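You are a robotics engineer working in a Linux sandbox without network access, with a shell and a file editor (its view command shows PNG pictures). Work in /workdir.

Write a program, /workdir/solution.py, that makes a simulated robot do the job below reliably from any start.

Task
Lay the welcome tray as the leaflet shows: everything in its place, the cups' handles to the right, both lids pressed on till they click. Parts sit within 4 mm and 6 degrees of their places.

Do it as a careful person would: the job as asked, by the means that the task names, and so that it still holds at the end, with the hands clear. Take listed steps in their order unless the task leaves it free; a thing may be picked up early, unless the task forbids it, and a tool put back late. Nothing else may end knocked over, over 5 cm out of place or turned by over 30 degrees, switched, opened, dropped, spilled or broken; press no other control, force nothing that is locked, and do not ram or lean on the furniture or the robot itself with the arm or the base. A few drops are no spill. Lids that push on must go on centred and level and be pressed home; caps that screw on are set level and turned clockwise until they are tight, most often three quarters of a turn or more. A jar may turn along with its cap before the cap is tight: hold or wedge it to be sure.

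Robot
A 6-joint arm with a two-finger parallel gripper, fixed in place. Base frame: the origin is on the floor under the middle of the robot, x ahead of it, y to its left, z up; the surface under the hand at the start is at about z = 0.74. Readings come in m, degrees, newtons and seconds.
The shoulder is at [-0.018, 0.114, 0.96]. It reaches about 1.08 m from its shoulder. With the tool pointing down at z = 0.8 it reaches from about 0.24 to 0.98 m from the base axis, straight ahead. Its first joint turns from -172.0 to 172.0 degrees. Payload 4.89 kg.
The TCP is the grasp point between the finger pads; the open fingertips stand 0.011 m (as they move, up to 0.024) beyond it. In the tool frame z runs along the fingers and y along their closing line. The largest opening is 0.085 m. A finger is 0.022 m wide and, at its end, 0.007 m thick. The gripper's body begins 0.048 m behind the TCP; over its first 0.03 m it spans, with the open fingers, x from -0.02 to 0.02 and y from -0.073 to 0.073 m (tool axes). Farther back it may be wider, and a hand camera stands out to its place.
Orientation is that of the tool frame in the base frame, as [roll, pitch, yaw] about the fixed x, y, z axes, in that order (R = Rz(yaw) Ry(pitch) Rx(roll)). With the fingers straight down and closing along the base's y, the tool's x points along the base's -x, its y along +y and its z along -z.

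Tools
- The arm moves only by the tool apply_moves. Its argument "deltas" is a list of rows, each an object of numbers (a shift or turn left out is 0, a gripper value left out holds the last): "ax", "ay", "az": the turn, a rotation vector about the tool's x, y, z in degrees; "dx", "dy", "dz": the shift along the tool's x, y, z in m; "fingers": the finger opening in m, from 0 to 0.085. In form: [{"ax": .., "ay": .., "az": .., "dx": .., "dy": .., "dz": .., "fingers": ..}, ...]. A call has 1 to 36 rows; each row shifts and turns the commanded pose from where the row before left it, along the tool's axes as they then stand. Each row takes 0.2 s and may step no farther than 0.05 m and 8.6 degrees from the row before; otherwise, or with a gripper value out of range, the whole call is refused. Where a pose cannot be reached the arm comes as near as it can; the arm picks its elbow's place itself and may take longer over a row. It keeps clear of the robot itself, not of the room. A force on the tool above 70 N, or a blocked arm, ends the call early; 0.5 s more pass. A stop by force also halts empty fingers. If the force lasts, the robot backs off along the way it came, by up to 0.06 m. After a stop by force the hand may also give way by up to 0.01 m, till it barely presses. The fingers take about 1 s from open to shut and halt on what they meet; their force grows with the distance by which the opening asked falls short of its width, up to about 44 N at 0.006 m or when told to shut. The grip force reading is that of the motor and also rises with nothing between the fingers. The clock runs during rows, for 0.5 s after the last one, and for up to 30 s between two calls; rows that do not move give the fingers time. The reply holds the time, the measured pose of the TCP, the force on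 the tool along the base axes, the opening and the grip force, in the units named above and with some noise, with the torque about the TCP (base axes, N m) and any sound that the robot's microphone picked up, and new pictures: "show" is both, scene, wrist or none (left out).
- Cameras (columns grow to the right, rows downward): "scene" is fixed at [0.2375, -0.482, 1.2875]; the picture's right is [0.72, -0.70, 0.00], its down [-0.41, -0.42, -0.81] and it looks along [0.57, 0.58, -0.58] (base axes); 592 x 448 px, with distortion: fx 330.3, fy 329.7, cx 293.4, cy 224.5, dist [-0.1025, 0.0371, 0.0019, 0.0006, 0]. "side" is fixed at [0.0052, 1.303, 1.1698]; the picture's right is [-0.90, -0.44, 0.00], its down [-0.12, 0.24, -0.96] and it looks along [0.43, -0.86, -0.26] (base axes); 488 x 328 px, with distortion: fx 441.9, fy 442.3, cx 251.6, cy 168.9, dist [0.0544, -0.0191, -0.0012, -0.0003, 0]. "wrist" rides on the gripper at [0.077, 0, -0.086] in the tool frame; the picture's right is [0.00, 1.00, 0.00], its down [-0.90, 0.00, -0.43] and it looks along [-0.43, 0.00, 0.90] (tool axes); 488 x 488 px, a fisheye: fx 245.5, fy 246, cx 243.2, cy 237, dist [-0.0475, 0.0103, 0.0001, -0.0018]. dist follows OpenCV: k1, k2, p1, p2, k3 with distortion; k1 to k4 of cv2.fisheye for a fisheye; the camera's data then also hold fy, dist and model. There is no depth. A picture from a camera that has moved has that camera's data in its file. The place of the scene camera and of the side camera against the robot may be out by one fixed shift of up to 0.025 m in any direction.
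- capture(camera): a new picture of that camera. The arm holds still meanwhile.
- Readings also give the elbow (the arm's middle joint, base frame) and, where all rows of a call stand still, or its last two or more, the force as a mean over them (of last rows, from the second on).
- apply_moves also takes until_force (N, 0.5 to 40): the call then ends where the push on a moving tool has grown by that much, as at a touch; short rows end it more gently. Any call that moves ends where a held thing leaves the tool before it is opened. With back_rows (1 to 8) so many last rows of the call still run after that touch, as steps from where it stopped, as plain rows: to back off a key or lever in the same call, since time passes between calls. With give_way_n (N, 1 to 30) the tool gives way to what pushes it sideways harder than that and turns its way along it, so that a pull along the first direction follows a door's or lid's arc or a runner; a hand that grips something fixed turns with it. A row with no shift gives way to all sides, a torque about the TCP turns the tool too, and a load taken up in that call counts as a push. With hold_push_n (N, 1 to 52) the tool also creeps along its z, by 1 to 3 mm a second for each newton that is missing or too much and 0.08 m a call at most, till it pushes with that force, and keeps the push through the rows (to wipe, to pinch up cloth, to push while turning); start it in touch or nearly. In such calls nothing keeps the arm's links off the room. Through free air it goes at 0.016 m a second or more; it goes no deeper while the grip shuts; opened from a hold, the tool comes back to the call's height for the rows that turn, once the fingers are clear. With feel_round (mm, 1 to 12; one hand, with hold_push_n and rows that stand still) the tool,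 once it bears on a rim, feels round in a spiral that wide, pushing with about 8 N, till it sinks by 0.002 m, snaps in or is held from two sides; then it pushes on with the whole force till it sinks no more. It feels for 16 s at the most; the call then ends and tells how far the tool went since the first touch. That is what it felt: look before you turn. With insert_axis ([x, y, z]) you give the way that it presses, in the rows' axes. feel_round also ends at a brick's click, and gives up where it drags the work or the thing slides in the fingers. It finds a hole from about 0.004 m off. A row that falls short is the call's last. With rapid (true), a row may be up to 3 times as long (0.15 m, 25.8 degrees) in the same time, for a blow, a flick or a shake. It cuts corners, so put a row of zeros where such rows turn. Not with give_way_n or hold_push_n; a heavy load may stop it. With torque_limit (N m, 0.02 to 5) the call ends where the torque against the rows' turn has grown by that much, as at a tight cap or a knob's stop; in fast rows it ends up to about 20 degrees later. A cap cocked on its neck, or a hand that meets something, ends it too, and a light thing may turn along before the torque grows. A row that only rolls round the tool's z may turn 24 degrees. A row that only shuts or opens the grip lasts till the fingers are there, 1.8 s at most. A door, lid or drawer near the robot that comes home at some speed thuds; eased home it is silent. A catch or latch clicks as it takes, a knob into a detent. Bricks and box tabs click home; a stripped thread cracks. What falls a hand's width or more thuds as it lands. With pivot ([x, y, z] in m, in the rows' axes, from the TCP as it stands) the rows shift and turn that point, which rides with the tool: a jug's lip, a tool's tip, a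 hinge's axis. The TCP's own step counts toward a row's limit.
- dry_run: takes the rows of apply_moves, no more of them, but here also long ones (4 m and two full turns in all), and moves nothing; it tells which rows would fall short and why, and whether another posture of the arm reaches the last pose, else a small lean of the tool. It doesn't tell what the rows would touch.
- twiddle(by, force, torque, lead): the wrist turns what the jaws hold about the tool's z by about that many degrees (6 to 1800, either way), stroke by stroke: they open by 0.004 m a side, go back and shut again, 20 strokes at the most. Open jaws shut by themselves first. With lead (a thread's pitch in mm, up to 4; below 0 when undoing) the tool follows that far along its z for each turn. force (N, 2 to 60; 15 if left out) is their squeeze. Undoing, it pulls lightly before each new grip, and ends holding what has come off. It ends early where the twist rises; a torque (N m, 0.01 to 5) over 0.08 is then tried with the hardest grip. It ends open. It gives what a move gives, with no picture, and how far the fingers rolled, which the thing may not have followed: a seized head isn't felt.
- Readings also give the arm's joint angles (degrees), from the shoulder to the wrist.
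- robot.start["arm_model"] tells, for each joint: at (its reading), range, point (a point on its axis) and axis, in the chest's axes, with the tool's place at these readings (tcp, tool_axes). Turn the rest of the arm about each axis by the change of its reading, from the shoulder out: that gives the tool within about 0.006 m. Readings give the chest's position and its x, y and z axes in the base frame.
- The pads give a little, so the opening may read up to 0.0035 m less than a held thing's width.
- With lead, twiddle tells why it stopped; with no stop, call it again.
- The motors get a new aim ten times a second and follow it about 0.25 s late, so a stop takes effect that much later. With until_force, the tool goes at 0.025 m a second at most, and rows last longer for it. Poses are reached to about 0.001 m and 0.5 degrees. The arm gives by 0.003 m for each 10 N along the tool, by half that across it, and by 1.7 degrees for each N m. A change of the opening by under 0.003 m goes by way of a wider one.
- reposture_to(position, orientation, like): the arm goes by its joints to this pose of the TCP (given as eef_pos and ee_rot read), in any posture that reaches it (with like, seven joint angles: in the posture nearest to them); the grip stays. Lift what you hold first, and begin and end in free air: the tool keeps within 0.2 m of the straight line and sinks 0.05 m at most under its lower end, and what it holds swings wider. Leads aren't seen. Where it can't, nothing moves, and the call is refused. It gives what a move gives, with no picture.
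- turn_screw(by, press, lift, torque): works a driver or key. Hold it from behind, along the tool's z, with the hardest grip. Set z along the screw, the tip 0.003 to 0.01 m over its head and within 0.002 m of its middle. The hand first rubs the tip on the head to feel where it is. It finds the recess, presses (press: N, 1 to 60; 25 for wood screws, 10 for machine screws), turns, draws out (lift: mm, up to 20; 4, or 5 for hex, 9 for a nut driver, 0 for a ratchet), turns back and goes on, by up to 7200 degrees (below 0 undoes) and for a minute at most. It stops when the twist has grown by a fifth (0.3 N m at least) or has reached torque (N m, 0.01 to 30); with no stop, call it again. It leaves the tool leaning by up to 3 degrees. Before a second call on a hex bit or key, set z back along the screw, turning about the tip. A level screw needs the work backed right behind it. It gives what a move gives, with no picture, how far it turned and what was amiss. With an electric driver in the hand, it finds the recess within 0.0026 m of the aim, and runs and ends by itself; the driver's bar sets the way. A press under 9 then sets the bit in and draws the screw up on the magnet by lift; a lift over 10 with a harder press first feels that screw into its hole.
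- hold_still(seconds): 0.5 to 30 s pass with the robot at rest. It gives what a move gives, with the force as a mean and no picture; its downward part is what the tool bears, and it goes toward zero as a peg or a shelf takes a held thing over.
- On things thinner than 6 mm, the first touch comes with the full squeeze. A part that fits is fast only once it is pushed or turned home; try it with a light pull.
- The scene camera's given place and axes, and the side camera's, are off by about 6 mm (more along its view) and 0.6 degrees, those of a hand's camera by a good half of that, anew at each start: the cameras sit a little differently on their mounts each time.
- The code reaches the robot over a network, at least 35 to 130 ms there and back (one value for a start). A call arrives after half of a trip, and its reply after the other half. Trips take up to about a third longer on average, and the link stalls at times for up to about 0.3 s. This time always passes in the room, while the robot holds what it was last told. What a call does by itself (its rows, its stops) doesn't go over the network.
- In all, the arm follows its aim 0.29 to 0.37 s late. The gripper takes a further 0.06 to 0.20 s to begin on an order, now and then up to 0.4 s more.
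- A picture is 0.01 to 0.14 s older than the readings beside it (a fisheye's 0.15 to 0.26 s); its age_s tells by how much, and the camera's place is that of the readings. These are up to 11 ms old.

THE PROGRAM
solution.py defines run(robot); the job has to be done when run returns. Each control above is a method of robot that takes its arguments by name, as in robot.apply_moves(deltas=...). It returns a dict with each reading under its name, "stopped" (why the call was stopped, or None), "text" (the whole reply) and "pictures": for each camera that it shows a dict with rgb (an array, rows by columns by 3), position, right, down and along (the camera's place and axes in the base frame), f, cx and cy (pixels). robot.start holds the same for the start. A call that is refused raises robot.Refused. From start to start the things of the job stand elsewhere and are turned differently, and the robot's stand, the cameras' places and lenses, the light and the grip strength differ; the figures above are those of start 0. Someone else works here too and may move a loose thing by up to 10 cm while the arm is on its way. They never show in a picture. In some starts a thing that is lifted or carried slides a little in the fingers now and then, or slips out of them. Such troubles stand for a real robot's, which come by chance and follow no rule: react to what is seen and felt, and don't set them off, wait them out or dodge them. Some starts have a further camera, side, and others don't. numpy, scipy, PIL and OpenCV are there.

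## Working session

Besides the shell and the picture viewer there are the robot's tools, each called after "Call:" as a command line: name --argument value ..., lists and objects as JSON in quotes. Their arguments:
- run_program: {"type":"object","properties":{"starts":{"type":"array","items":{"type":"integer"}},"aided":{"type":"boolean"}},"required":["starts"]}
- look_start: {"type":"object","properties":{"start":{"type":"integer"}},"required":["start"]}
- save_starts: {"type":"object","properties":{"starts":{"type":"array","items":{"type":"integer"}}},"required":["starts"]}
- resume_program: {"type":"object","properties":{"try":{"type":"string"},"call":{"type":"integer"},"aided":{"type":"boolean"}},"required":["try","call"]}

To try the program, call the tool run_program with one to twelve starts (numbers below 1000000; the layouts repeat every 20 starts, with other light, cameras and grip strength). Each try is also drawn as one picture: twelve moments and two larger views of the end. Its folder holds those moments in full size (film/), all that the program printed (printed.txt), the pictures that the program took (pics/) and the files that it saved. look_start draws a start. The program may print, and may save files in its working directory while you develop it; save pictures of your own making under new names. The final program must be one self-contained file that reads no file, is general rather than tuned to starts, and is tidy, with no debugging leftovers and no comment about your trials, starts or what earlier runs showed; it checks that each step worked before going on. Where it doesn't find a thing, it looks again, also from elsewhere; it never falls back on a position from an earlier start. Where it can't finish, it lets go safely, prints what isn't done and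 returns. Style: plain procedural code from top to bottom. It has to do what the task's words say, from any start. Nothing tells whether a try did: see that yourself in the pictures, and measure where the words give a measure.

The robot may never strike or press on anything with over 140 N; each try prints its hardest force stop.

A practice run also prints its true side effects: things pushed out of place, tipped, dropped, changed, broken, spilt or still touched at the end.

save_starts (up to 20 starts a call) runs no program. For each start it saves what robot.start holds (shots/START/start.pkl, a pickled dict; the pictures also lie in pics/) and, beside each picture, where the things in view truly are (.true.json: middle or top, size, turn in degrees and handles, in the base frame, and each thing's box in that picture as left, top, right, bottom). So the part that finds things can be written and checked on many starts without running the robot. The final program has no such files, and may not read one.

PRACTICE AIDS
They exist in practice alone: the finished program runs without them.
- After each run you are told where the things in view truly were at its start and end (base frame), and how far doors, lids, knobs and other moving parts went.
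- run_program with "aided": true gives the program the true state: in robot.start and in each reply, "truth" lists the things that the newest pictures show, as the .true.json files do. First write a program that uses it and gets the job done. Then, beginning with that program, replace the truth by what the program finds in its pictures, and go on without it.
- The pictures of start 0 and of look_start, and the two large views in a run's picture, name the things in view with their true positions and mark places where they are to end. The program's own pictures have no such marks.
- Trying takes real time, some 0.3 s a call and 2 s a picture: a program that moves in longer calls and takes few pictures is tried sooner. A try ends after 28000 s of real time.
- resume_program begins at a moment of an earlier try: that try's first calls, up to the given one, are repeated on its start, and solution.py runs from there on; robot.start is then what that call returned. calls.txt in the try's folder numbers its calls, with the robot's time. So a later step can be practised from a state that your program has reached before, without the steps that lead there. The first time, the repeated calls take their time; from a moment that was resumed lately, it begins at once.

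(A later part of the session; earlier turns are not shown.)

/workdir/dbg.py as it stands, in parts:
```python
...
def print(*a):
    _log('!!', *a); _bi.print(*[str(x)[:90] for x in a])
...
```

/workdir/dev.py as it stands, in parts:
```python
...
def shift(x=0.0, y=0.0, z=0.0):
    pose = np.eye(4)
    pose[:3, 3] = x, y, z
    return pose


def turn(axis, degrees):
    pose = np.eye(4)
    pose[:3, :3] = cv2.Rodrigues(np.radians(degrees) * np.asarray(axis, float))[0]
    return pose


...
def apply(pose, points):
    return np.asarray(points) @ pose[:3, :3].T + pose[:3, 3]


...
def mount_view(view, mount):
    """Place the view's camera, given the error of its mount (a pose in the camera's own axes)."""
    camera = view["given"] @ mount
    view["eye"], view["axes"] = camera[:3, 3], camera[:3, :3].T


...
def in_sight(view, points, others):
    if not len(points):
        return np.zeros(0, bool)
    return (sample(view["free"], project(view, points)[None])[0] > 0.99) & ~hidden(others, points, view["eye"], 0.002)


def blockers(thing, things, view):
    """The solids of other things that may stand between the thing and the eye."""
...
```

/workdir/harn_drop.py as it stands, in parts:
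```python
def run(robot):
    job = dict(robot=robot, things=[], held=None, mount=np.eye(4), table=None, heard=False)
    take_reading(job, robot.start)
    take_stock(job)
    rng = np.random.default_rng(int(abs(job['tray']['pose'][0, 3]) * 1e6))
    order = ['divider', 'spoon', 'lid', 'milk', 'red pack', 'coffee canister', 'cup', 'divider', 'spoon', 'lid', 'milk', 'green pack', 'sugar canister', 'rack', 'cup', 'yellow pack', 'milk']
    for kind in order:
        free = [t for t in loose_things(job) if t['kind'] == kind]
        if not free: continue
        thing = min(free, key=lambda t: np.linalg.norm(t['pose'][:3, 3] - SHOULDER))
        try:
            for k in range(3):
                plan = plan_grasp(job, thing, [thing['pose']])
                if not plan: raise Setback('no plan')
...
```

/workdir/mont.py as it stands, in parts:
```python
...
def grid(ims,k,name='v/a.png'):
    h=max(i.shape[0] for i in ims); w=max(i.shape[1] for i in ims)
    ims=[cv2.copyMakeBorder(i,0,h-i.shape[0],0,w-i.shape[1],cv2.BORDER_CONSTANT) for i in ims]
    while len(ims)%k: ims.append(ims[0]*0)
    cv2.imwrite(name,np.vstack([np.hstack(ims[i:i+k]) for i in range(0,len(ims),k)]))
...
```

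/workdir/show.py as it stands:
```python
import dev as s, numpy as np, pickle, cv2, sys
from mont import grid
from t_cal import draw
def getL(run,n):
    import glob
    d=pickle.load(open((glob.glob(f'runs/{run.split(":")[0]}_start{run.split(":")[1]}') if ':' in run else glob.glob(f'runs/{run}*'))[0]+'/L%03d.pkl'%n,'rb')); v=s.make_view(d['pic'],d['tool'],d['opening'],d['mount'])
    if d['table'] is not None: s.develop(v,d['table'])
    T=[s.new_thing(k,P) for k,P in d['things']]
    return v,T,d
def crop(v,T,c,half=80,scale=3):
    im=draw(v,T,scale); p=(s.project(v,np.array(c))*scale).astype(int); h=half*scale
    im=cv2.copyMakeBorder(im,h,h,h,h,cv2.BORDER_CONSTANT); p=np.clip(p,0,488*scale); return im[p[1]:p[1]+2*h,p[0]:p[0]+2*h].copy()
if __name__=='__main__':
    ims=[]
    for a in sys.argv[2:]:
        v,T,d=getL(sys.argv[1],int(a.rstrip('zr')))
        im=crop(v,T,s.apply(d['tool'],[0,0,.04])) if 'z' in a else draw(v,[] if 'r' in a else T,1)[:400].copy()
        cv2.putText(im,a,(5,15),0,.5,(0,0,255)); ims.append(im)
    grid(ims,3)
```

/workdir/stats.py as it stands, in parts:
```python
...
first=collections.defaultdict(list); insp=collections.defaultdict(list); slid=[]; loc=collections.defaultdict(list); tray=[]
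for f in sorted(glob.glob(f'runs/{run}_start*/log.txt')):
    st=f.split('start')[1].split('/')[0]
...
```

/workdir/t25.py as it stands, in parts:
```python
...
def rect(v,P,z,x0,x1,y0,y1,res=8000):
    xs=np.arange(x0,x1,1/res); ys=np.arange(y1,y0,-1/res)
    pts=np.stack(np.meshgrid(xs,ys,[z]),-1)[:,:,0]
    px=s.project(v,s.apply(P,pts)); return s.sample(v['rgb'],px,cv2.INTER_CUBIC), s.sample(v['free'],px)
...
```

Call:
run_program --starts '[0,1,2,3,4,6,7,12,13,17,18,19]' --aided true

```text
start 0: the program ran to its end; ended at 779 s after 463 calls; force stops 0; side effects: wt lid1 on the floor; picture: runs/015_start0/film.png
truly, at the start (base frame, m): walnut tray middle [0.59, 0.099, 0.753], turned -87.0 degrees; tea rack middle [0.873, 0.454, 0.758], turned -145.0 degrees; divider middle [0.519, 0.509, 0.771], turned -90.0 degrees; divider middle [0.519, 0.461, 0.771], turned -90.0 degrees; red tea pack middle [0.514, 0.394, 0.776], turned -165.0 degrees; green tea pack middle [0.63, 0.399, 0.776], turned 171.0 degrees; yellow tea pack middle [0.461, 0.606, 0.776], turned -176.0 degrees; brown coffee canister middle [0.686, -0.397, 0.77], turned 34.0 degrees; white sugar canister middle [0.603, -0.275, 0.77], turned -20.0 degrees; teal cup middle [0.644, -0.197, 0.776], turned 2.0 degrees; wood-handled spoon middle [0.482, -0.248, 0.754], turned -90.0 degrees; teal cup middle [0.721, -0.292, 0.776], turned -87.0 degrees; wood-handled spoon middle [0.482, -0.292, 0.754], turned -90.0 degrees; milk portion middle [0.41, 0.426, 0.754], turned -85.0 degrees; milk portion middle [0.398, 0.319, 0.754], turned 155.0 degrees; milk portion middle [0.389, 0.595, 0.754], turned 52.0 degrees
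truly, at the end (base frame, m): walnut tray middle [0.59, 0.099, 0.753], turned -87.0 degrees; tea rack middle [0.873, 0.454, 0.758], turned -146.0 degrees; divider middle [0.484, 0.552, 0.751], turned 90.0 degrees; divider middle [0.428, 0.482, 0.742], turned -98.0 degrees; red tea pack middle [0.514, 0.394, 0.776], turned -165.0 degrees; green tea pack middle [0.658, 0.46, 0.761], turned 107.0 degrees; yellow tea pack middle [0.509, 0.605, 0.776], turned -174.0 degrees; brown coffee canister middle [0.741, -0.449, 0.764], turned 49.0 degrees; white sugar canister middle [0.643, -0.283, 0.764], turned -139.0 degrees; teal cup middle [0.565, -0.258, 0.763], turned -73.0 degrees; wood-handled spoon middle [0.534, -0.347, 0.744], turned 165.0 degrees; teal cup middle [0.804, -0.225, 0.763], turned -12.0 degrees; wood-handled spoon middle [0.481, -0.298, 0.759], turned -96.0 degrees; milk portion middle [0.377, 0.464, 0.754], turned -51.0 degrees; milk portion middle [0.402, 0.31, 0.754], turned 155.0 degrees; milk portion middle [0.398, 0.582, 0.754], turned 62.0 degrees

start 1: the program ran to its end; ended at 684 s after 400 calls; force stops 0; side effects: none; picture: runs/015_start1/film.png
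truly, at the start (base frame, m): walnut tray middle [0.581, 0.058, 0.753], turned -89.0 degrees; tea rack middle [0.605, 0.407, 0.758], turned 81.0 degrees; divider middle [0.519, 0.459, 0.771], turned -90.0 degrees; divider middle [0.519, 0.411, 0.771], turned -90.0 degrees; red tea pack middle [0.835, 0.432, 0.776], turned 45.0 degrees; green tea pack middle [0.758, 0.365, 0.776], turned -36.0 degrees; yellow tea pack middle [0.639, 0.564, 0.776], turned -140.0 degrees; brown coffee canister middle [0.59, -0.315, 0.77], turned -122.0 degrees; white sugar canister middle [0.655, -0.212, 0.77], turned -116.0 degrees; teal cup middle [0.775, -0.236, 0.776], turned 167.0 degrees; wood-handled spoon middle [0.482, -0.298, 0.754], turned -90.0 degrees; teal cup middle [0.723, -0.425, 0.776], turned 174.0 degrees; wood-handled spoon middle [0.482, -0.342, 0.754], turned -90.0 degrees; milk portion middle [0.476, 0.519, 0.754], turned -154.0 degrees; milk portion middle [0.396, 0.192, 0.754], turned 120.0 degrees; milk portion middle [0.444, 0.327, 0.754], turned -150.0 degrees
truly, at the end (base frame, m): walnut tray middle [0.581, 0.058, 0.753], turned -89.0 degrees; tea rack middle [0.605, 0.407, 0.758], turned 81.0 degrees; divider middle [0.556, 0.499, 0.753], turned 39.0 degrees; divider middle [0.411, 0.422, 0.767], turned -99.0 degrees; red tea pack middle [0.835, 0.432, 0.776], turned 45.0 degrees; green tea pack middle [0.734, 0.285, 0.776], turned -35.0 degrees; yellow tea pack middle [0.598, 0.532, 0.766], turned -141.0 degrees; brown coffee canister middle [0.563, -0.244, 0.764], turned 61.0 degrees; white sugar canister middle [0.65, -0.225, 0.77], turned -115.0 degrees; teal cup middle [0.77, -0.328, 0.763], turned -158.0 degrees; wood-handled spoon middle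 [0.494, -0.241, 0.744], turned -161.0 degrees; teal cup middle [0.712, -0.51, 0.763], turned -162.0 degrees; wood-handled spoon middle [0.465, -0.289, 0.756], turned 137.0 degrees; milk portion middle [0.514, 0.505, 0.757], turned -103.0 degrees; milk portion middle [0.402, 0.248, 0.754], turned 98.0 degrees; milk portion middle [0.454, 0.339, 0.754], turned -160.0 degrees

start 2: the program ran to its end; ended at 739 s after 479 calls; force stops 0; side effects: wt coffee on the floor; picture: runs/015_start2/film.png
truly, at the start (base frame, m): walnut tray middle [0.65, 0.162, 0.753], turned -93.0 degrees; tea rack middle [0.661, 0.481, 0.758], turned -92.0 degrees; divider middle [0.569, 0.559, 0.771], turned -90.0 degrees; divider middle [0.569, 0.511, 0.771], turned -90.0 degrees; red tea pack middle [0.825, 0.494, 0.776], turned 21.0 degrees; green tea pack middle [0.75, 0.418, 0.776], turned -37.0 degrees; yellow tea pack middle [0.617, 0.64, 0.776], turned -10.0 degrees; brown coffee canister middle [0.448, -0.01, 0.77], turned 94.0 degrees; white sugar canister middle [0.78, -0.27, 0.77], turned 37.0 degrees; teal cup middle [0.67, -0.166, 0.776], turned -99.0 degrees; wood-handled spoon middle [0.532, -0.198, 0.754], turned -90.0 degrees; teal cup middle [0.867, -0.151, 0.776], turned -71.0 degrees; wood-handled spoon middle [0.534, -0.243, 0.754], turned -90.0 degrees; milk portion middle [0.75, 0.527, 0.754], turned 121.0 degrees; milk portion middle [0.502, 0.643, 0.754], turned -7.0 degrees; milk portion middle [0.468, 0.197, 0.754], turned -98.0 degrees
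truly, at the end (base frame, m): walnut tray middle [0.65, 0.162, 0.753], turned -93.0 degrees; tea rack middle [0.661, 0.481, 0.758], turned -92.0 degrees; divider middle [0.603, 0.594, 0.753], turned 90.0 degrees; divider middle [0.474, 0.506, 0.742], turned -165.0 degrees; red tea pack middle [0.883, 0.541, 0.761], turned 132.0 degrees; green tea pack middle [0.749, 0.419, 0.776], turned -40.0 degrees; yellow tea pack middle [0.55, 0.674, 0.761], turned 71.0 degrees; brown coffee canister middle [0.354, -0.041, 0.024], turned -96.0 degrees; white sugar canister middle [0.806, -0.235, 0.764], turned -30.0 degrees; teal cup middle [0.58, -0.17, 0.766], turned -102.0 degrees; wood-handled spoon middle [0.533, -0.196, 0.758], turned 61.0 degrees; teal cup middle [0.931, -0.223, 0.763], turned -134.0 degrees; wood-handled spoon middle [0.554, -0.2, 0.769], turned -125.0 degrees; milk portion middle [0.75, 0.527, 0.754], turned 121.0 degrees; milk portion middle [0.563, 0.619, 0.757], turned -148.0 degrees; milk portion middle [0.424, 0.359, 0.756], turned -104.0 degrees

start 3: the program ran to its end; ended at 691 s after 424 calls; force stops 0; side effects: wt sugar on the floor; picture: runs/015_start3/film.png
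truly, at the start (base frame, m): walnut tray middle [0.646, -0.291, 0.753], turned -89.0 degrees; tea rack middle [0.72, 0.025, 0.758], turned -84.0 degrees; divider middle [0.569, 0.109, 0.771], turned -90.0 degrees; divider middle [0.569, 0.061, 0.771], turned -90.0 degrees; red tea pack middle [0.876, 0.168, 0.776], turned 137.0 degrees; green tea pack middle [0.493, -0.057, 0.776], turned -90.0 degrees; yellow tea pack middle [0.638, 0.0, 0.776], turned -137.0 degrees; brown coffee canister middle [0.64, -0.682, 0.77], turned 180.0 degrees; white sugar canister middle [0.43, -0.437, 0.77], turned -73.0 degrees; teal cup middle [0.833, -0.584, 0.776], turned -101.0 degrees; wood-handled spoon middle [0.532, -0.648, 0.754], turned -90.0 degrees; teal cup middle [0.734, -0.664, 0.776], turned 107.0 degrees; wood-handled spoon middle [0.532, -0.692, 0.754], turned -90.0 degrees; milk portion middle [0.861, 0.016, 0.754], turned -150.0 degrees; milk portion middle [0.487, 0.071, 0.754], turned 114.0 degrees; milk portion middle [0.797, 0.064, 0.754], turned 4.0 degrees
truly, at the end (base frame, m): walnut tray middle [0.646, -0.291, 0.753], turned -89.0 degrees; tea rack middle [0.695, 0.01, 0.758], turned -94.0 degrees; divider middle [0.57, 0.109, 0.771], turned -90.0 degrees; divider middle [0.509, 0.016, 0.742], turned 33.0 degrees; red tea pack middle [0.875, 0.168, 0.776], turned 141.0 degrees; green tea pack middle [0.457, -0.127, 0.761], turned 70.0 degrees; yellow tea pack middle [0.595, -0.027, 0.776], turned -135.0 degrees; brown coffee canister middle [0.626, -0.687, 0.77], turned 177.0 degrees; white sugar canister middle [0.145, -0.23, 0.024], turned 139.0 degrees; teal cup middle [0.837, -0.655, 0.763], turned -172.0 degrees; wood-handled spoon middle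 [0.542, -0.621, 0.744], turned 42.0 degrees; teal cup middle [0.665, -0.749, 0.763], turned 174.0 degrees; wood-handled spoon middle [0.501, -0.702, 0.749], turned 155.0 degrees; milk portion middle [0.861, 0.016, 0.754], turned -150.0 degrees; milk portion middle [0.487, 0.071, 0.754], turned 113.0 degrees; milk portion middle [0.784, 0.209, 0.754], turned 8.0 degrees

start 4: the program ran to its end; ended at 709 s after 421 calls; force stops 0; side effects: none; picture: runs/015_start4/film.png
truly, at the start (base frame, m): walnut tray middle [0.704, 0.131, 0.753], turned -90.0 degrees; tea rack middle [0.705, 0.446, 0.758], turned -94.0 degrees; divider middle [0.619, 0.559, 0.771], turned -90.0 degrees; divider middle [0.619, 0.511, 0.771], turned -90.0 degrees; red tea pack middle [0.806, 0.625, 0.776], turned -171.0 degrees; green tea pack middle [0.725, 0.582, 0.776], turned -111.0 degrees; yellow tea pack middle [0.895, 0.507, 0.776], turned -178.0 degrees; brown coffee canister middle [0.696, -0.315, 0.77], turned -8.0 degrees; white sugar canister middle [0.706, -0.128, 0.77], turned -86.0 degrees; teal cup middle [0.838, -0.158, 0.776], turned 124.0 degrees; wood-handled spoon middle [0.582, -0.198, 0.754], turned -90.0 degrees; teal cup middle [0.896, -0.266, 0.776], turned 168.0 degrees; wood-handled spoon middle [0.582, -0.242, 0.754], turned -90.0 degrees; milk portion middle [0.484, 0.03, 0.754], turned -141.0 degrees; milk portion middle [0.495, 0.174, 0.754], turned -33.0 degrees; milk portion middle [0.804, 0.446, 0.754], turned 40.0 degrees
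truly, at the end (base frame, m): walnut tray middle [0.704, 0.131, 0.753], turned -90.0 degrees; tea rack middle [0.723, 0.437, 0.758], turned -86.0 degrees; divider middle [0.637, 0.608, 0.742], turned -68.0 degrees; divider middle [0.619, 0.535, 0.758], turned -90.0 degrees; red tea pack middle [0.808, 0.558, 0.761], turned -155.0 degrees; green tea pack middle [0.725, 0.583, 0.776], turned -114.0 degrees; yellow tea pack middle [0.896, 0.506, 0.776], turned -179.0 degrees; brown coffee canister middle [0.769, -0.402, 0.764], turned 97.0 degrees; white sugar canister middle [0.691, -0.084, 0.776], turned -139.0 degrees; teal cup middle [0.935, -0.129, 0.763], turned 86.0 degrees; wood-handled spoon middle [0.591, -0.162, 0.744], turned -87.0 degrees; teal cup middle [0.928, -0.261, 0.776], turned 165.0 degrees; wood-handled spoon middle [0.584, -0.219, 0.749], turned -84.0 degrees; milk portion middle [0.521, 0.107, 0.754], turned 106.0 degrees; milk portion middle [0.491, 0.242, 0.754], turned 31.0 degrees; milk portion middle [0.804, 0.446, 0.754], turned 40.0 degrees

start 6: the program ran to its end; ended at 736 s after 453 calls; force stops 0; side effects: wt milk3 on the floor; picture: runs/015_start6/film.png
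truly, at the start (base frame, m): walnut tray middle [0.579, 0.149, 0.753], turned -91.0 degrees; tea rack middle [0.624, 0.464, 0.758], turned -86.0 degrees; divider middle [0.519, 0.559, 0.771], turned -90.0 degrees; divider middle [0.519, 0.511, 0.771], turned -90.0 degrees; red tea pack middle [0.813, 0.63, 0.776], turned 6.0 degrees; green tea pack middle [0.543, 0.403, 0.776], turned 79.0 degrees; yellow tea pack middle [0.726, 0.562, 0.776], turned -18.0 degrees; brown coffee canister middle [0.755, -0.27, 0.77], turned 141.0 degrees; white sugar canister middle [0.52, -0.355, 0.77], turned -30.0 degrees; teal cup middle [0.745, -0.119, 0.776], turned 174.0 degrees; wood-handled spoon middle [0.482, -0.198, 0.754], turned -90.0 degrees; teal cup middle [0.651, -0.235, 0.776], turned 40.0 degrees; wood-handled spoon middle [0.482, -0.242, 0.754], turned -90.0 degrees; milk portion middle [0.706, 0.647, 0.754], turned -4.0 degrees; milk portion middle [0.465, 0.396, 0.754], turned 129.0 degrees; milk portion middle [0.602, 0.604, 0.754], turned -132.0 degrees
truly, at the end (base frame, m): walnut tray middle [0.579, 0.149, 0.753], turned -91.0 degrees; tea rack middle [0.62, 0.47, 0.758], turned -80.0 degrees; divider middle [0.438, 0.516, 0.742], turned -170.0 degrees; divider middle [0.547, 0.463, 0.742], turned -112.0 degrees; red tea pack middle [0.813, 0.63, 0.776], turned 6.0 degrees; green tea pack middle [0.488, 0.429, 0.761], turned 61.0 degrees; yellow tea pack middle [0.718, 0.569, 0.776], turned -25.0 degrees; brown coffee canister middle [0.787, -0.291, 0.77], turned 136.0 degrees; white sugar canister middle [0.562, -0.387, 0.764], turned 52.0 degrees; teal cup middle [0.785, -0.134, 0.776], turned 173.0 degrees; wood-handled spoon middle [0.478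, -0.112, 0.744], turned 58.0 degrees; teal cup middle [0.69, -0.156, 0.763], turned -34.0 degrees; wood-handled spoon middle [0.481, -0.254, 0.759], turned -105.0 degrees; milk portion middle [0.706, 0.647, 0.754], turned -4.0 degrees; milk portion middle [0.426, 0.45, 0.754], turned 118.0 degrees; milk portion middle [0.567, 0.634, 0.754], turned -137.0 degrees

start 7: the program ran to its end; ended at 774 s after 434 calls; force stops 0; side effects: wt milk0 on the floor; picture: runs/015_start7/film.png
truly, at the start (base frame, m): walnut tray middle [0.639, 0.199, 0.753], turned -92.0 degrees; tea rack middle [0.671, 0.553, 0.758], turned -92.0 degrees; divider middle [0.569, 0.609, 0.771], turned -90.0 degrees; divider middle [0.569, 0.561, 0.771], turned -90.0 degrees; red tea pack middle [0.829, 0.567, 0.776], turned 130.0 degrees; green tea pack middle [0.826, 0.472, 0.776], turned -3.0 degrees; yellow tea pack middle [0.651, 0.723, 0.776], turned -82.0 degrees; brown coffee canister middle [0.674, -0.237, 0.77], turned -117.0 degrees; white sugar canister middle [0.703, -0.084, 0.77], turned 74.0 degrees; teal cup middle [0.875, -0.091, 0.776], turned 30.0 degrees; wood-handled spoon middle [0.532, -0.148, 0.754], turned -90.0 degrees; teal cup middle [0.813, -0.211, 0.776], turned -116.0 degrees; wood-handled spoon middle [0.532, -0.192, 0.754], turned -90.0 degrees; milk portion middle [0.479, 0.64, 0.754], turned -168.0 degrees; milk portion middle [0.481, 0.573, 0.754], turned 17.0 degrees; milk portion middle [0.458, 0.241, 0.754], turned 61.0 degrees
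truly, at the end (base frame, m): walnut tray middle [0.639, 0.199, 0.753], turned -92.0 degrees; tea rack middle [0.671, 0.557, 0.758], turned -92.0 degrees; divider middle [0.485, 0.598, 0.742], turned -138.0 degrees; divider middle [0.616, 0.598, 0.752], turned 0.0 degrees; red tea pack middle [0.796, 0.625, 0.761], turned -57.0 degrees; green tea pack middle [0.829, 0.544, 0.761], turned 42.0 degrees; yellow tea pack middle [0.668, 0.748, 0.776], turned -85.0 degrees; brown coffee canister middle [0.684, -0.24, 0.77], turned -97.0 degrees; white sugar canister middle [0.707, -0.079, 0.77], turned 72.0 degrees; teal cup middle [0.841, -0.045, 0.769], turned 26.0 degrees; wood-handled spoon middle [0.516, -0.199, 0.763], turned -149.0 degrees; teal cup middle [0.742, -0.138, 0.763], turned -171.0 degrees; wood-handled spoon middle [0.532, -0.192, 0.754], turned -90.0 degrees; milk portion middle [0.308, 0.689, 0.014], turned -119.0 degrees; milk portion middle [0.479, 0.561, 0.756], turned 13.0 degrees; milk portion middle [0.449, 0.176, 0.757], turned -2.0 degrees

start 12: the program ran to its end; ended at 703 s after 425 calls; force stops 0; side effects: none; picture: runs/015_start12/film.png
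truly, at the start (base frame, m): walnut tray middle [0.619, 0.111, 0.753], turned -96.0 degrees; tea rack middle [0.608, 0.432, 0.758], turned -86.0 degrees; divider middle [0.519, 0.509, 0.771], turned -90.0 degrees; divider middle [0.519, 0.461, 0.771], turned -90.0 degrees; red tea pack middle [0.449, 0.482, 0.776], turned 180.0 degrees; green tea pack middle [0.717, 0.396, 0.776], turned -63.0 degrees; yellow tea pack middle [0.834, 0.496, 0.776], turned 154.0 degrees; brown coffee canister middle [0.821, -0.171, 0.77], turned 14.0 degrees; white sugar canister middle [0.474, -0.372, 0.77], turned 175.0 degrees; teal cup middle [0.666, -0.228, 0.776], turned -54.0 degrees; wood-handled spoon middle [0.482, -0.248, 0.754], turned -90.0 degrees; teal cup middle [0.639, -0.383, 0.776], turned 27.0 degrees; wood-handled spoon middle [0.482, -0.292, 0.754], turned -90.0 degrees; milk portion middle [0.722, 0.482, 0.754], turned 87.0 degrees; milk portion middle [0.406, 0.285, 0.754], turned -147.0 degrees; milk portion middle [0.439, 0.382, 0.754], turned 164.0 degrees
truly, at the end (base frame, m): walnut tray middle [0.619, 0.111, 0.753], turned -96.0 degrees; tea rack middle [0.605, 0.476, 0.758], turned -84.0 degrees; divider middle [0.506, 0.513, 0.779], turned -90.0 degrees; divider middle [0.518, 0.41, 0.742], turned 168.0 degrees; red tea pack middle [0.433, 0.499, 0.776], turned -160.0 degrees; green tea pack middle [0.676, 0.368, 0.761], turned -50.0 degrees; yellow tea pack middle [0.834, 0.497, 0.776], turned 152.0 degrees; brown coffee canister middle [0.75, -0.225, 0.77], turned 14.0 degrees; white sugar canister middle [0.487, -0.37, 0.77], turned 155.0 degrees; teal cup middle [0.54, -0.222, 0.763], turned -126.0 degrees; wood-handled spoon middle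 [0.498, -0.177, 0.745], turned 14.0 degrees; teal cup middle [0.71, -0.407, 0.763], turned 70.0 degrees; wood-handled spoon middle [0.474, -0.247, 0.757], turned -140.0 degrees; milk portion middle [0.722, 0.482, 0.754], turned 87.0 degrees; milk portion middle [0.399, 0.244, 0.754], turned -161.0 degrees; milk portion middle [0.367, 0.445, 0.754], turned 140.0 degrees

start 13: the program ran to its end; ended at 674 s after 409 calls; force stops 0; side effects: none; picture: runs/015_start13/film.png
truly, at the start (base frame, m): walnut tray middle [0.524, 0.05, 0.753], turned -90.0 degrees; tea rack middle [0.584, 0.424, 0.758], turned 88.0 degrees; divider middle [0.469, 0.459, 0.771], turned -90.0 degrees; divider middle [0.469, 0.411, 0.771], turned -90.0 degrees; red tea pack middle [0.41, 0.313, 0.776], turned -121.0 degrees; green tea pack middle [0.797, 0.209, 0.776], turned 114.0 degrees; yellow tea pack middle [0.782, 0.379, 0.776], turned -51.0 degrees; brown coffee canister middle [0.342, -0.093, 0.77], turned -10.0 degrees; white sugar canister middle [0.568, -0.28, 0.77], turned -87.0 degrees; teal cup middle [0.659, -0.259, 0.776], turned 113.0 degrees; wood-handled spoon middle [0.432, -0.298, 0.754], turned -90.0 degrees; teal cup middle [0.622, -0.407, 0.776], turned 2.0 degrees; wood-handled spoon middle [0.432, -0.342, 0.754], turned -90.0 degrees; milk portion middle [0.574, 0.589, 0.754], turned 140.0 degrees; milk portion middle [0.367, 0.459, 0.754], turned 153.0 degrees; milk portion middle [0.672, 0.467, 0.754], turned -167.0 degrees
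truly, at the end (base frame, m): walnut tray middle [0.524, 0.05, 0.753], turned -90.0 degrees; tea rack middle [0.585, 0.434, 0.758], turned 78.0 degrees; divider middle [0.374, 0.421, 0.742], turned 72.0 degrees; divider middle [0.523, 0.444, 0.751], turned 0.0 degrees; red tea pack middle [0.357, 0.372, 0.761], turned -127.0 degrees; green tea pack middle [0.74, 0.186, 0.761], turned 110.0 degrees; yellow tea pack middle [0.782, 0.378, 0.776], turned -51.0 degrees; brown coffee canister middle [0.342, -0.095, 0.77], turned -9.0 degrees; white sugar canister middle [0.602, -0.334, 0.764], turned -154.0 degrees; teal cup middle [0.675, -0.294, 0.776], turned 111.0 degrees; wood-handled spoon middle [0.4, -0.234, 0.746], turned -176.0 degrees; teal cup middle [0.555, -0.35, 0.774], turned 44.0 degrees; wood-handled spoon middle [0.405, -0.334, 0.749], turned -21.0 degrees; milk portion middle [0.574, 0.589, 0.754], turned 140.0 degrees; milk portion middle [0.363, 0.471, 0.754], turned 129.0 degrees; milk portion middle [0.645, 0.375, 0.757], turned -64.0 degrees

start 17: the program ran to its end; ended at 700 s after 399 calls; force stops 0; side effects: wt divider0 on the floor; wt milk1 on the floor; wt milk3 on the floor; wt coffee broken; picture: runs/015_start17/film.png
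truly, at the start (base frame, m): walnut tray middle [0.599, 0.093, 0.753], turned -87.0 degrees; tea rack middle [0.604, 0.596, 0.758], turned 57.0 degrees; divider middle [0.519, 0.459, 0.771], turned -90.0 degrees; divider middle [0.519, 0.411, 0.771], turned -90.0 degrees; red tea pack middle [0.662, 0.46, 0.776], turned 29.0 degrees; green tea pack middle [0.822, 0.368, 0.776], turned -6.0 degrees; yellow tea pack middle [0.831, 0.508, 0.776], turned -178.0 degrees; brown coffee canister middle [0.488, -0.418, 0.77], turned -103.0 degrees; white sugar canister middle [0.603, -0.256, 0.77], turned -83.0 degrees; teal cup middle [0.732, -0.199, 0.776], turned -114.0 degrees; wood-handled spoon middle [0.482, -0.298, 0.754], turned -90.0 degrees; teal cup middle [0.61, -0.404, 0.776], turned -3.0 degrees; wood-handled spoon middle [0.482, -0.342, 0.754], turned -90.0 degrees; milk portion middle [0.467, 0.356, 0.754], turned 41.0 degrees; milk portion middle [0.398, 0.294, 0.754], turned -132.0 degrees; milk portion middle [0.686, 0.392, 0.754], turned 160.0 degrees
truly, at the end (base frame, m): walnut tray middle [0.599, 0.093, 0.753], turned -87.0 degrees; tea rack middle [0.605, 0.592, 0.758], turned 63.0 degrees; divider middle [0.698, 0.433, 0.025], turned -95.0 degrees; divider middle [0.534, 0.414, 0.779], turned -91.0 degrees; red tea pack middle [0.677, 0.504, 0.761], turned -5.0 degrees; green tea pack middle [0.841, 0.355, 0.776], turned -4.0 degrees; yellow tea pack middle [0.828, 0.569, 0.761], turned -177.0 degrees; brown coffee canister middle [-8.507, -1.092, -59.972], turned -120.0 degrees; white sugar canister middle [0.573, -0.194, 0.764], turned -147.0 degrees; teal cup middle [0.749, -0.192, 0.776], turned -52.0 degrees; wood-handled spoon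 middle [0.481, -0.323, 0.749], turned -96.0 degrees; teal cup middle [0.595, -0.389, 0.776], turned 12.0 degrees; wood-handled spoon middle [0.48, -0.343, 0.754], turned -92.0 degrees; milk portion middle [0.488, 0.314, 0.757], turned 26.0 degrees; milk portion middle [-0.262, 0.432, 0.014], turned -90.0 degrees; milk portion middle [0.686, 0.392, 0.754], turned 160.0 degrees

start 18: the program ran to its end; ended at 695 s after 391 calls; force stops 0; side effects: none; picture: runs/015_start18/film.png
truly, at the start (base frame, m): walnut tray middle [0.628, 0.106, 0.753], turned 90.0 degrees; tea rack middle [0.717, 0.427, 0.758], turned -99.0 degrees; divider middle [0.619, 0.509, 0.771], turned -90.0 degrees; divider middle [0.619, 0.461, 0.771], turned -90.0 degrees; red tea pack middle [0.959, 0.463, 0.776], turned -56.0 degrees; green tea pack middle [0.855, 0.28, 0.776], turned -5.0 degrees; yellow tea pack middle [0.931, 0.384, 0.776], turned 13.0 degrees; brown coffee canister middle [0.647, -0.409, 0.77], turned -95.0 degrees; white sugar canister middle [0.967, -0.171, 0.77], turned 37.0 degrees; teal cup middle [0.825, -0.176, 0.776], turned -85.0 degrees; wood-handled spoon middle [0.582, -0.248, 0.754], turned -90.0 degrees; teal cup middle [0.802, -0.301, 0.776], turned 112.0 degrees; wood-handled spoon middle [0.582, -0.292, 0.754], turned -90.0 degrees; milk portion middle [0.68, 0.643, 0.754], turned 126.0 degrees; milk portion middle [0.628, 0.386, 0.754], turned 126.0 degrees; milk portion middle [0.819, 0.47, 0.754], turned 57.0 degrees
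truly, at the end (base frame, m): walnut tray middle [0.628, 0.106, 0.753], turned 90.0 degrees; tea rack middle [0.71, 0.431, 0.758], turned -99.0 degrees; divider middle [0.581, 0.564, 0.742], turned -108.0 degrees; divider middle [0.559, 0.478, 0.772], turned -109.0 degrees; red tea pack middle [0.958, 0.463, 0.776], turned -56.0 degrees; green tea pack middle [0.855, 0.281, 0.776], turned -5.0 degrees; yellow tea pack middle [0.961, 0.369, 0.776], turned -1.0 degrees; brown coffee canister middle [0.635, -0.349, 0.764], turned -159.0 degrees; white sugar canister middle [1.012, -0.217, 0.764], turned 45.0 degrees; teal cup middle [0.827, -0.172, 0.776], turned -77.0 degrees; wood-handled spoon middle [0.582, -0.269, 0.752], turned 87.0 degrees; teal cup middle [0.913, -0.297, 0.763], turned 59.0 degrees; wood-handled spoon middle [0.582, -0.292, 0.754], turned -92.0 degrees; milk portion middle [0.68, 0.643, 0.754], turned 126.0 degrees; milk portion middle [0.656, 0.328, 0.754], turned -172.0 degrees; milk portion middle [0.881, 0.415, 0.754], turned 33.0 degrees

start 19: the program ran to its end; ended at 696 s after 418 calls; force stops 0; side effects: wt sugar broken; picture: runs/015_start19/film.png
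truly, at the start (base frame, m): walnut tray middle [0.584, 0.108, 0.753], turned -87.0 degrees; tea rack middle [0.453, 0.616, 0.758], turned 170.0 degrees; divider middle [0.519, 0.509, 0.771], turned -90.0 degrees; divider middle [0.519, 0.461, 0.771], turned -90.0 degrees; red tea pack middle [0.668, 0.518, 0.776], turned -141.0 degrees; green tea pack middle [0.777, 0.376, 0.776], turned 165.0 degrees; yellow tea pack middle [0.593, 0.537, 0.776], turned -73.0 degrees; brown coffee canister middle [0.816, -0.276, 0.77], turned -35.0 degrees; white sugar canister middle [0.553, -0.347, 0.77], turned 87.0 degrees; teal cup middle [0.793, -0.179, 0.776], turned -5.0 degrees; wood-handled spoon middle [0.482, -0.248, 0.754], turned -90.0 degrees; teal cup middle [0.652, -0.186, 0.776], turned 99.0 degrees; wood-handled spoon middle [0.482, -0.292, 0.754], turned -90.0 degrees; milk portion middle [0.662, 0.362, 0.754], turned 172.0 degrees; milk portion middle [0.674, 0.432, 0.754], turned 48.0 degrees; milk portion middle [0.411, 0.348, 0.754], turned -169.0 degrees
truly, at the end (base frame, m): walnut tray middle [0.584, 0.108, 0.753], turned -87.0 degrees; tea rack middle [0.448, 0.612, 0.758], turned 167.0 degrees; divider middle [0.603, 0.48, 0.742], turned 112.0 degrees; divider middle [0.438, 0.472, 0.765], turned -95.0 degrees; red tea pack middle [0.671, 0.515, 0.776], turned -141.0 degrees; green tea pack middle [0.802, 0.387, 0.776], turned 170.0 degrees; yellow tea pack middle [0.642, 0.548, 0.761], turned -45.0 degrees; brown coffee canister middle [0.816, -0.257, 0.77], turned -30.0 degrees; white sugar canister middle [-8.521, -0.05, -59.978], turned -56.0 degrees; teal cup middle [0.761, -0.096, 0.763], turned 45.0 degrees; wood-handled spoon middle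 [0.47, -0.271, 0.749], turned 88.0 degrees; teal cup middle [0.569, -0.258, 0.763], turned 163.0 degrees; wood-handled spoon middle [0.473, -0.291, 0.754], turned -90.0 degrees; milk portion middle [0.638, 0.358, 0.757], turned -174.0 degrees; milk portion middle [0.674, 0.432, 0.754], turned 48.0 degrees; milk portion middle [0.379, 0.405, 0.754], turned -98.0 degrees
```

```bash
cd /workdir; export OMP_NUM_THREADS=1 OPENBLAS_NUM_THREADS=1; cat > drops.py <<'E'
from show import *
import ast,glob
def drops(run='015'):
    out=[]
    for f in sorted(glob.glob(f'runs/{run}_start*/log.txt'),key=lambda f:int(f.split('start')[1].split('/')[0])):
        st=f.split('start')[1].split('/')[0]
        for l in open(f):
            if l.startswith('DROP'):
                _,kind,idx,a,b,rel,tr=l.strip().split('|')
                out.append(dict(run=run+':'+st,kind=kind,idx=int(idx),L=list(range(int(a),int(b)+1)),rel=np.array(ast.literal_eval(rel)),tr=ast.literal_eval(tr)))
    return out
if __name__=='__main__':
    D=drops(); ims=[]
    for i,d in enumerate(D):
        if sys.argv[1] in d['kind'] and d['L']:
            v,T,_=getL(d['run'],d['L'][-3] if len(d['L'])>2 else d['L'][0]); c=d['tr']['centre'] if d['tr'] else [*d['rel'][:2,3],.76]
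            im=crop(v,[],c,60,2); cv2.putText(im,'%d t%s'%(i,d['tr'] and d['tr']['tilt']),(5,15),0,.5,(0,0,255)); ims.append(im)
    print(len(D),len(ims)); grid(ims[:36],6)
E
grep -h "SETBACK\|Trace\|^pick" runs/015_start*/log.txt | sort | uniq -c; python3 drops.py divider; cp v/a.png v/b.png; python3 drops.py spoon
```

```text
      1 SETBACK coffee canister it slipped out of the fingers
      1 SETBACK coffee canister the fingers missed it
      1 SETBACK divider it slipped out of the fingers
      3 SETBACK lid no plan
      1 SETBACK lid something has been moved
      1 SETBACK lid the fingers missed it
      1 SETBACK milk something has been moved
      3 SETBACK red pack something has been moved
      4 SETBACK spoon no plan
      5 pick something has been moved
      5 pick something has shifted
      2 pick the fingers missed it
190 24
190 20
```

View /workdir/v/b.png

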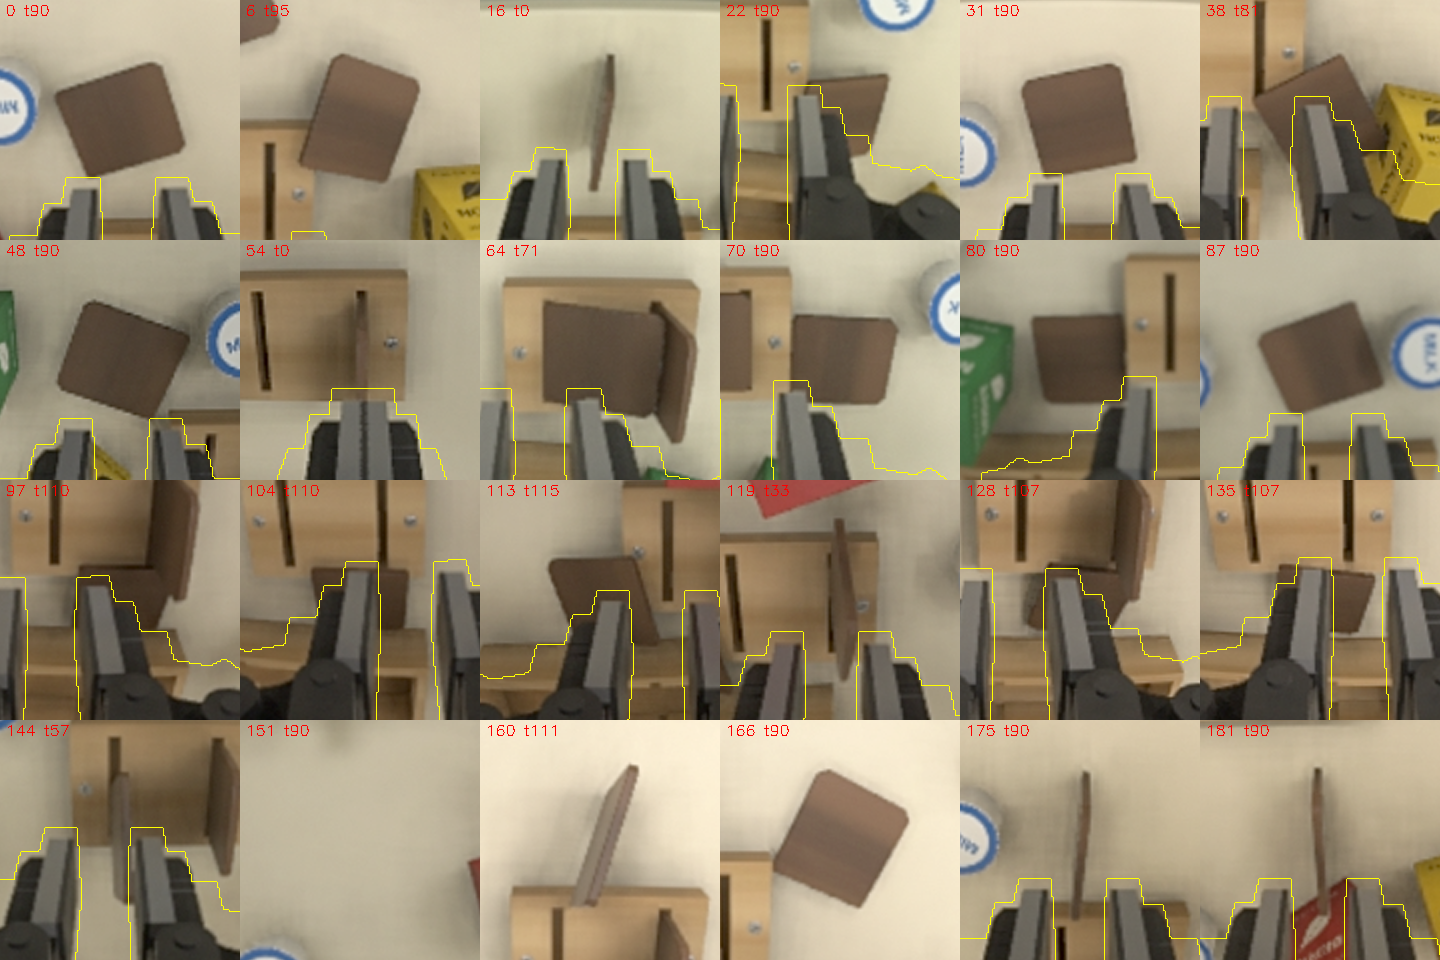

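View /workdir/v/a.png

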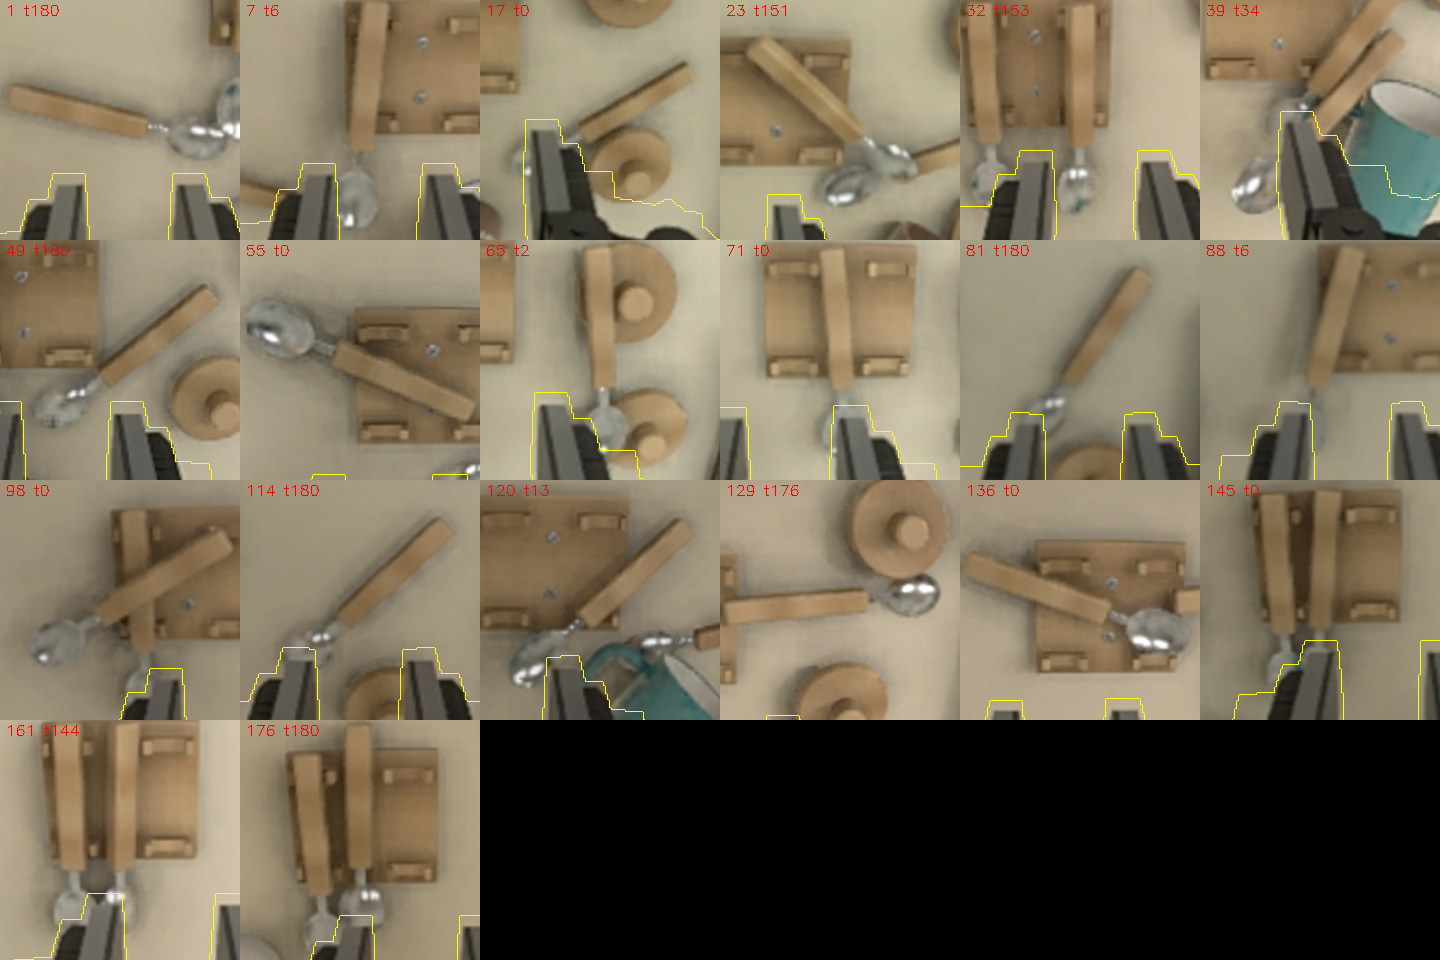

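```bash
cd /workdir; export OMP_NUM_THREADS=1 OPENBLAS_NUM_THREADS=1; cat > t27.py <<'E'
from drops import *
from t25 import rect
rows=[]
for kind in ('red pack','green pack','yellow pack'):
    acc={}
    for st in (9,10,12,13,16,8):
        for n in range(1,45):
            v,T,d=getL('014:%d'%st,n)
            if n<12:
                _,T,d2=getL('014:%d'%st,12); s.mount_view(v,d2['mount'])
            p=[t for t in T if t['kind']==kind][0]
            if p['pose'][2,3]>.741: continue
            for k,(F,x,y) in enumerate([(s.shift(z=.0717),.021,.021)]+[(s.turn(s.Z,a)@s.shift(0,-.0206,.036)@s.turn(s.X,90),.021,.036) for a in (0,90,180,270)]):
                P=p['pose']@F; e=v['eye']-P[:3,3]; c=e@P[:3,2]/np.linalg.norm(e)
                q=c/np.linalg.norm(e)
                corners=s.apply(P,[[i*x,j*y,0] for i in(-1,0,1) for j in (-1,0,1)])
                if c>.4 and s.in_sight(v,corners,s.blockers(p,T,v)).all():
                    acc.setdefault(min(k,1),[]).append((q,rect(v,P,0,-.021,.021,-.036,.036,4000)[0]))
    rows.append(np.hstack([im for k,n in ((0,2),(1,6)) for q,im in sorted(acc[k],key=lambda a:-a[0])[:n]]))
cv2.imwrite('v/b.png',np.clip(np.vstack(rows)*1.2,0,255).astype(np.uint8)[...,::-1])
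D=drops(); ims=[]
for i in (1,49,114,129,55,71,136,17):
    d=D[i]
    for n in d['L'][-4:]:
        v,T,_=getL(d['run'],n); t=d['tr']; im=crop(v,[],t['centre'],60,3); cv2.putText(im,'%d t%s'%(i,t['tilt']),(5,15),0,.5,(0,0,255))
        if n!=d['L'][-3] and n!=d['L'][-4]: ims.append(im)
grid(ims,4)
E
python3 t27.py
```

```text
(no output)
```

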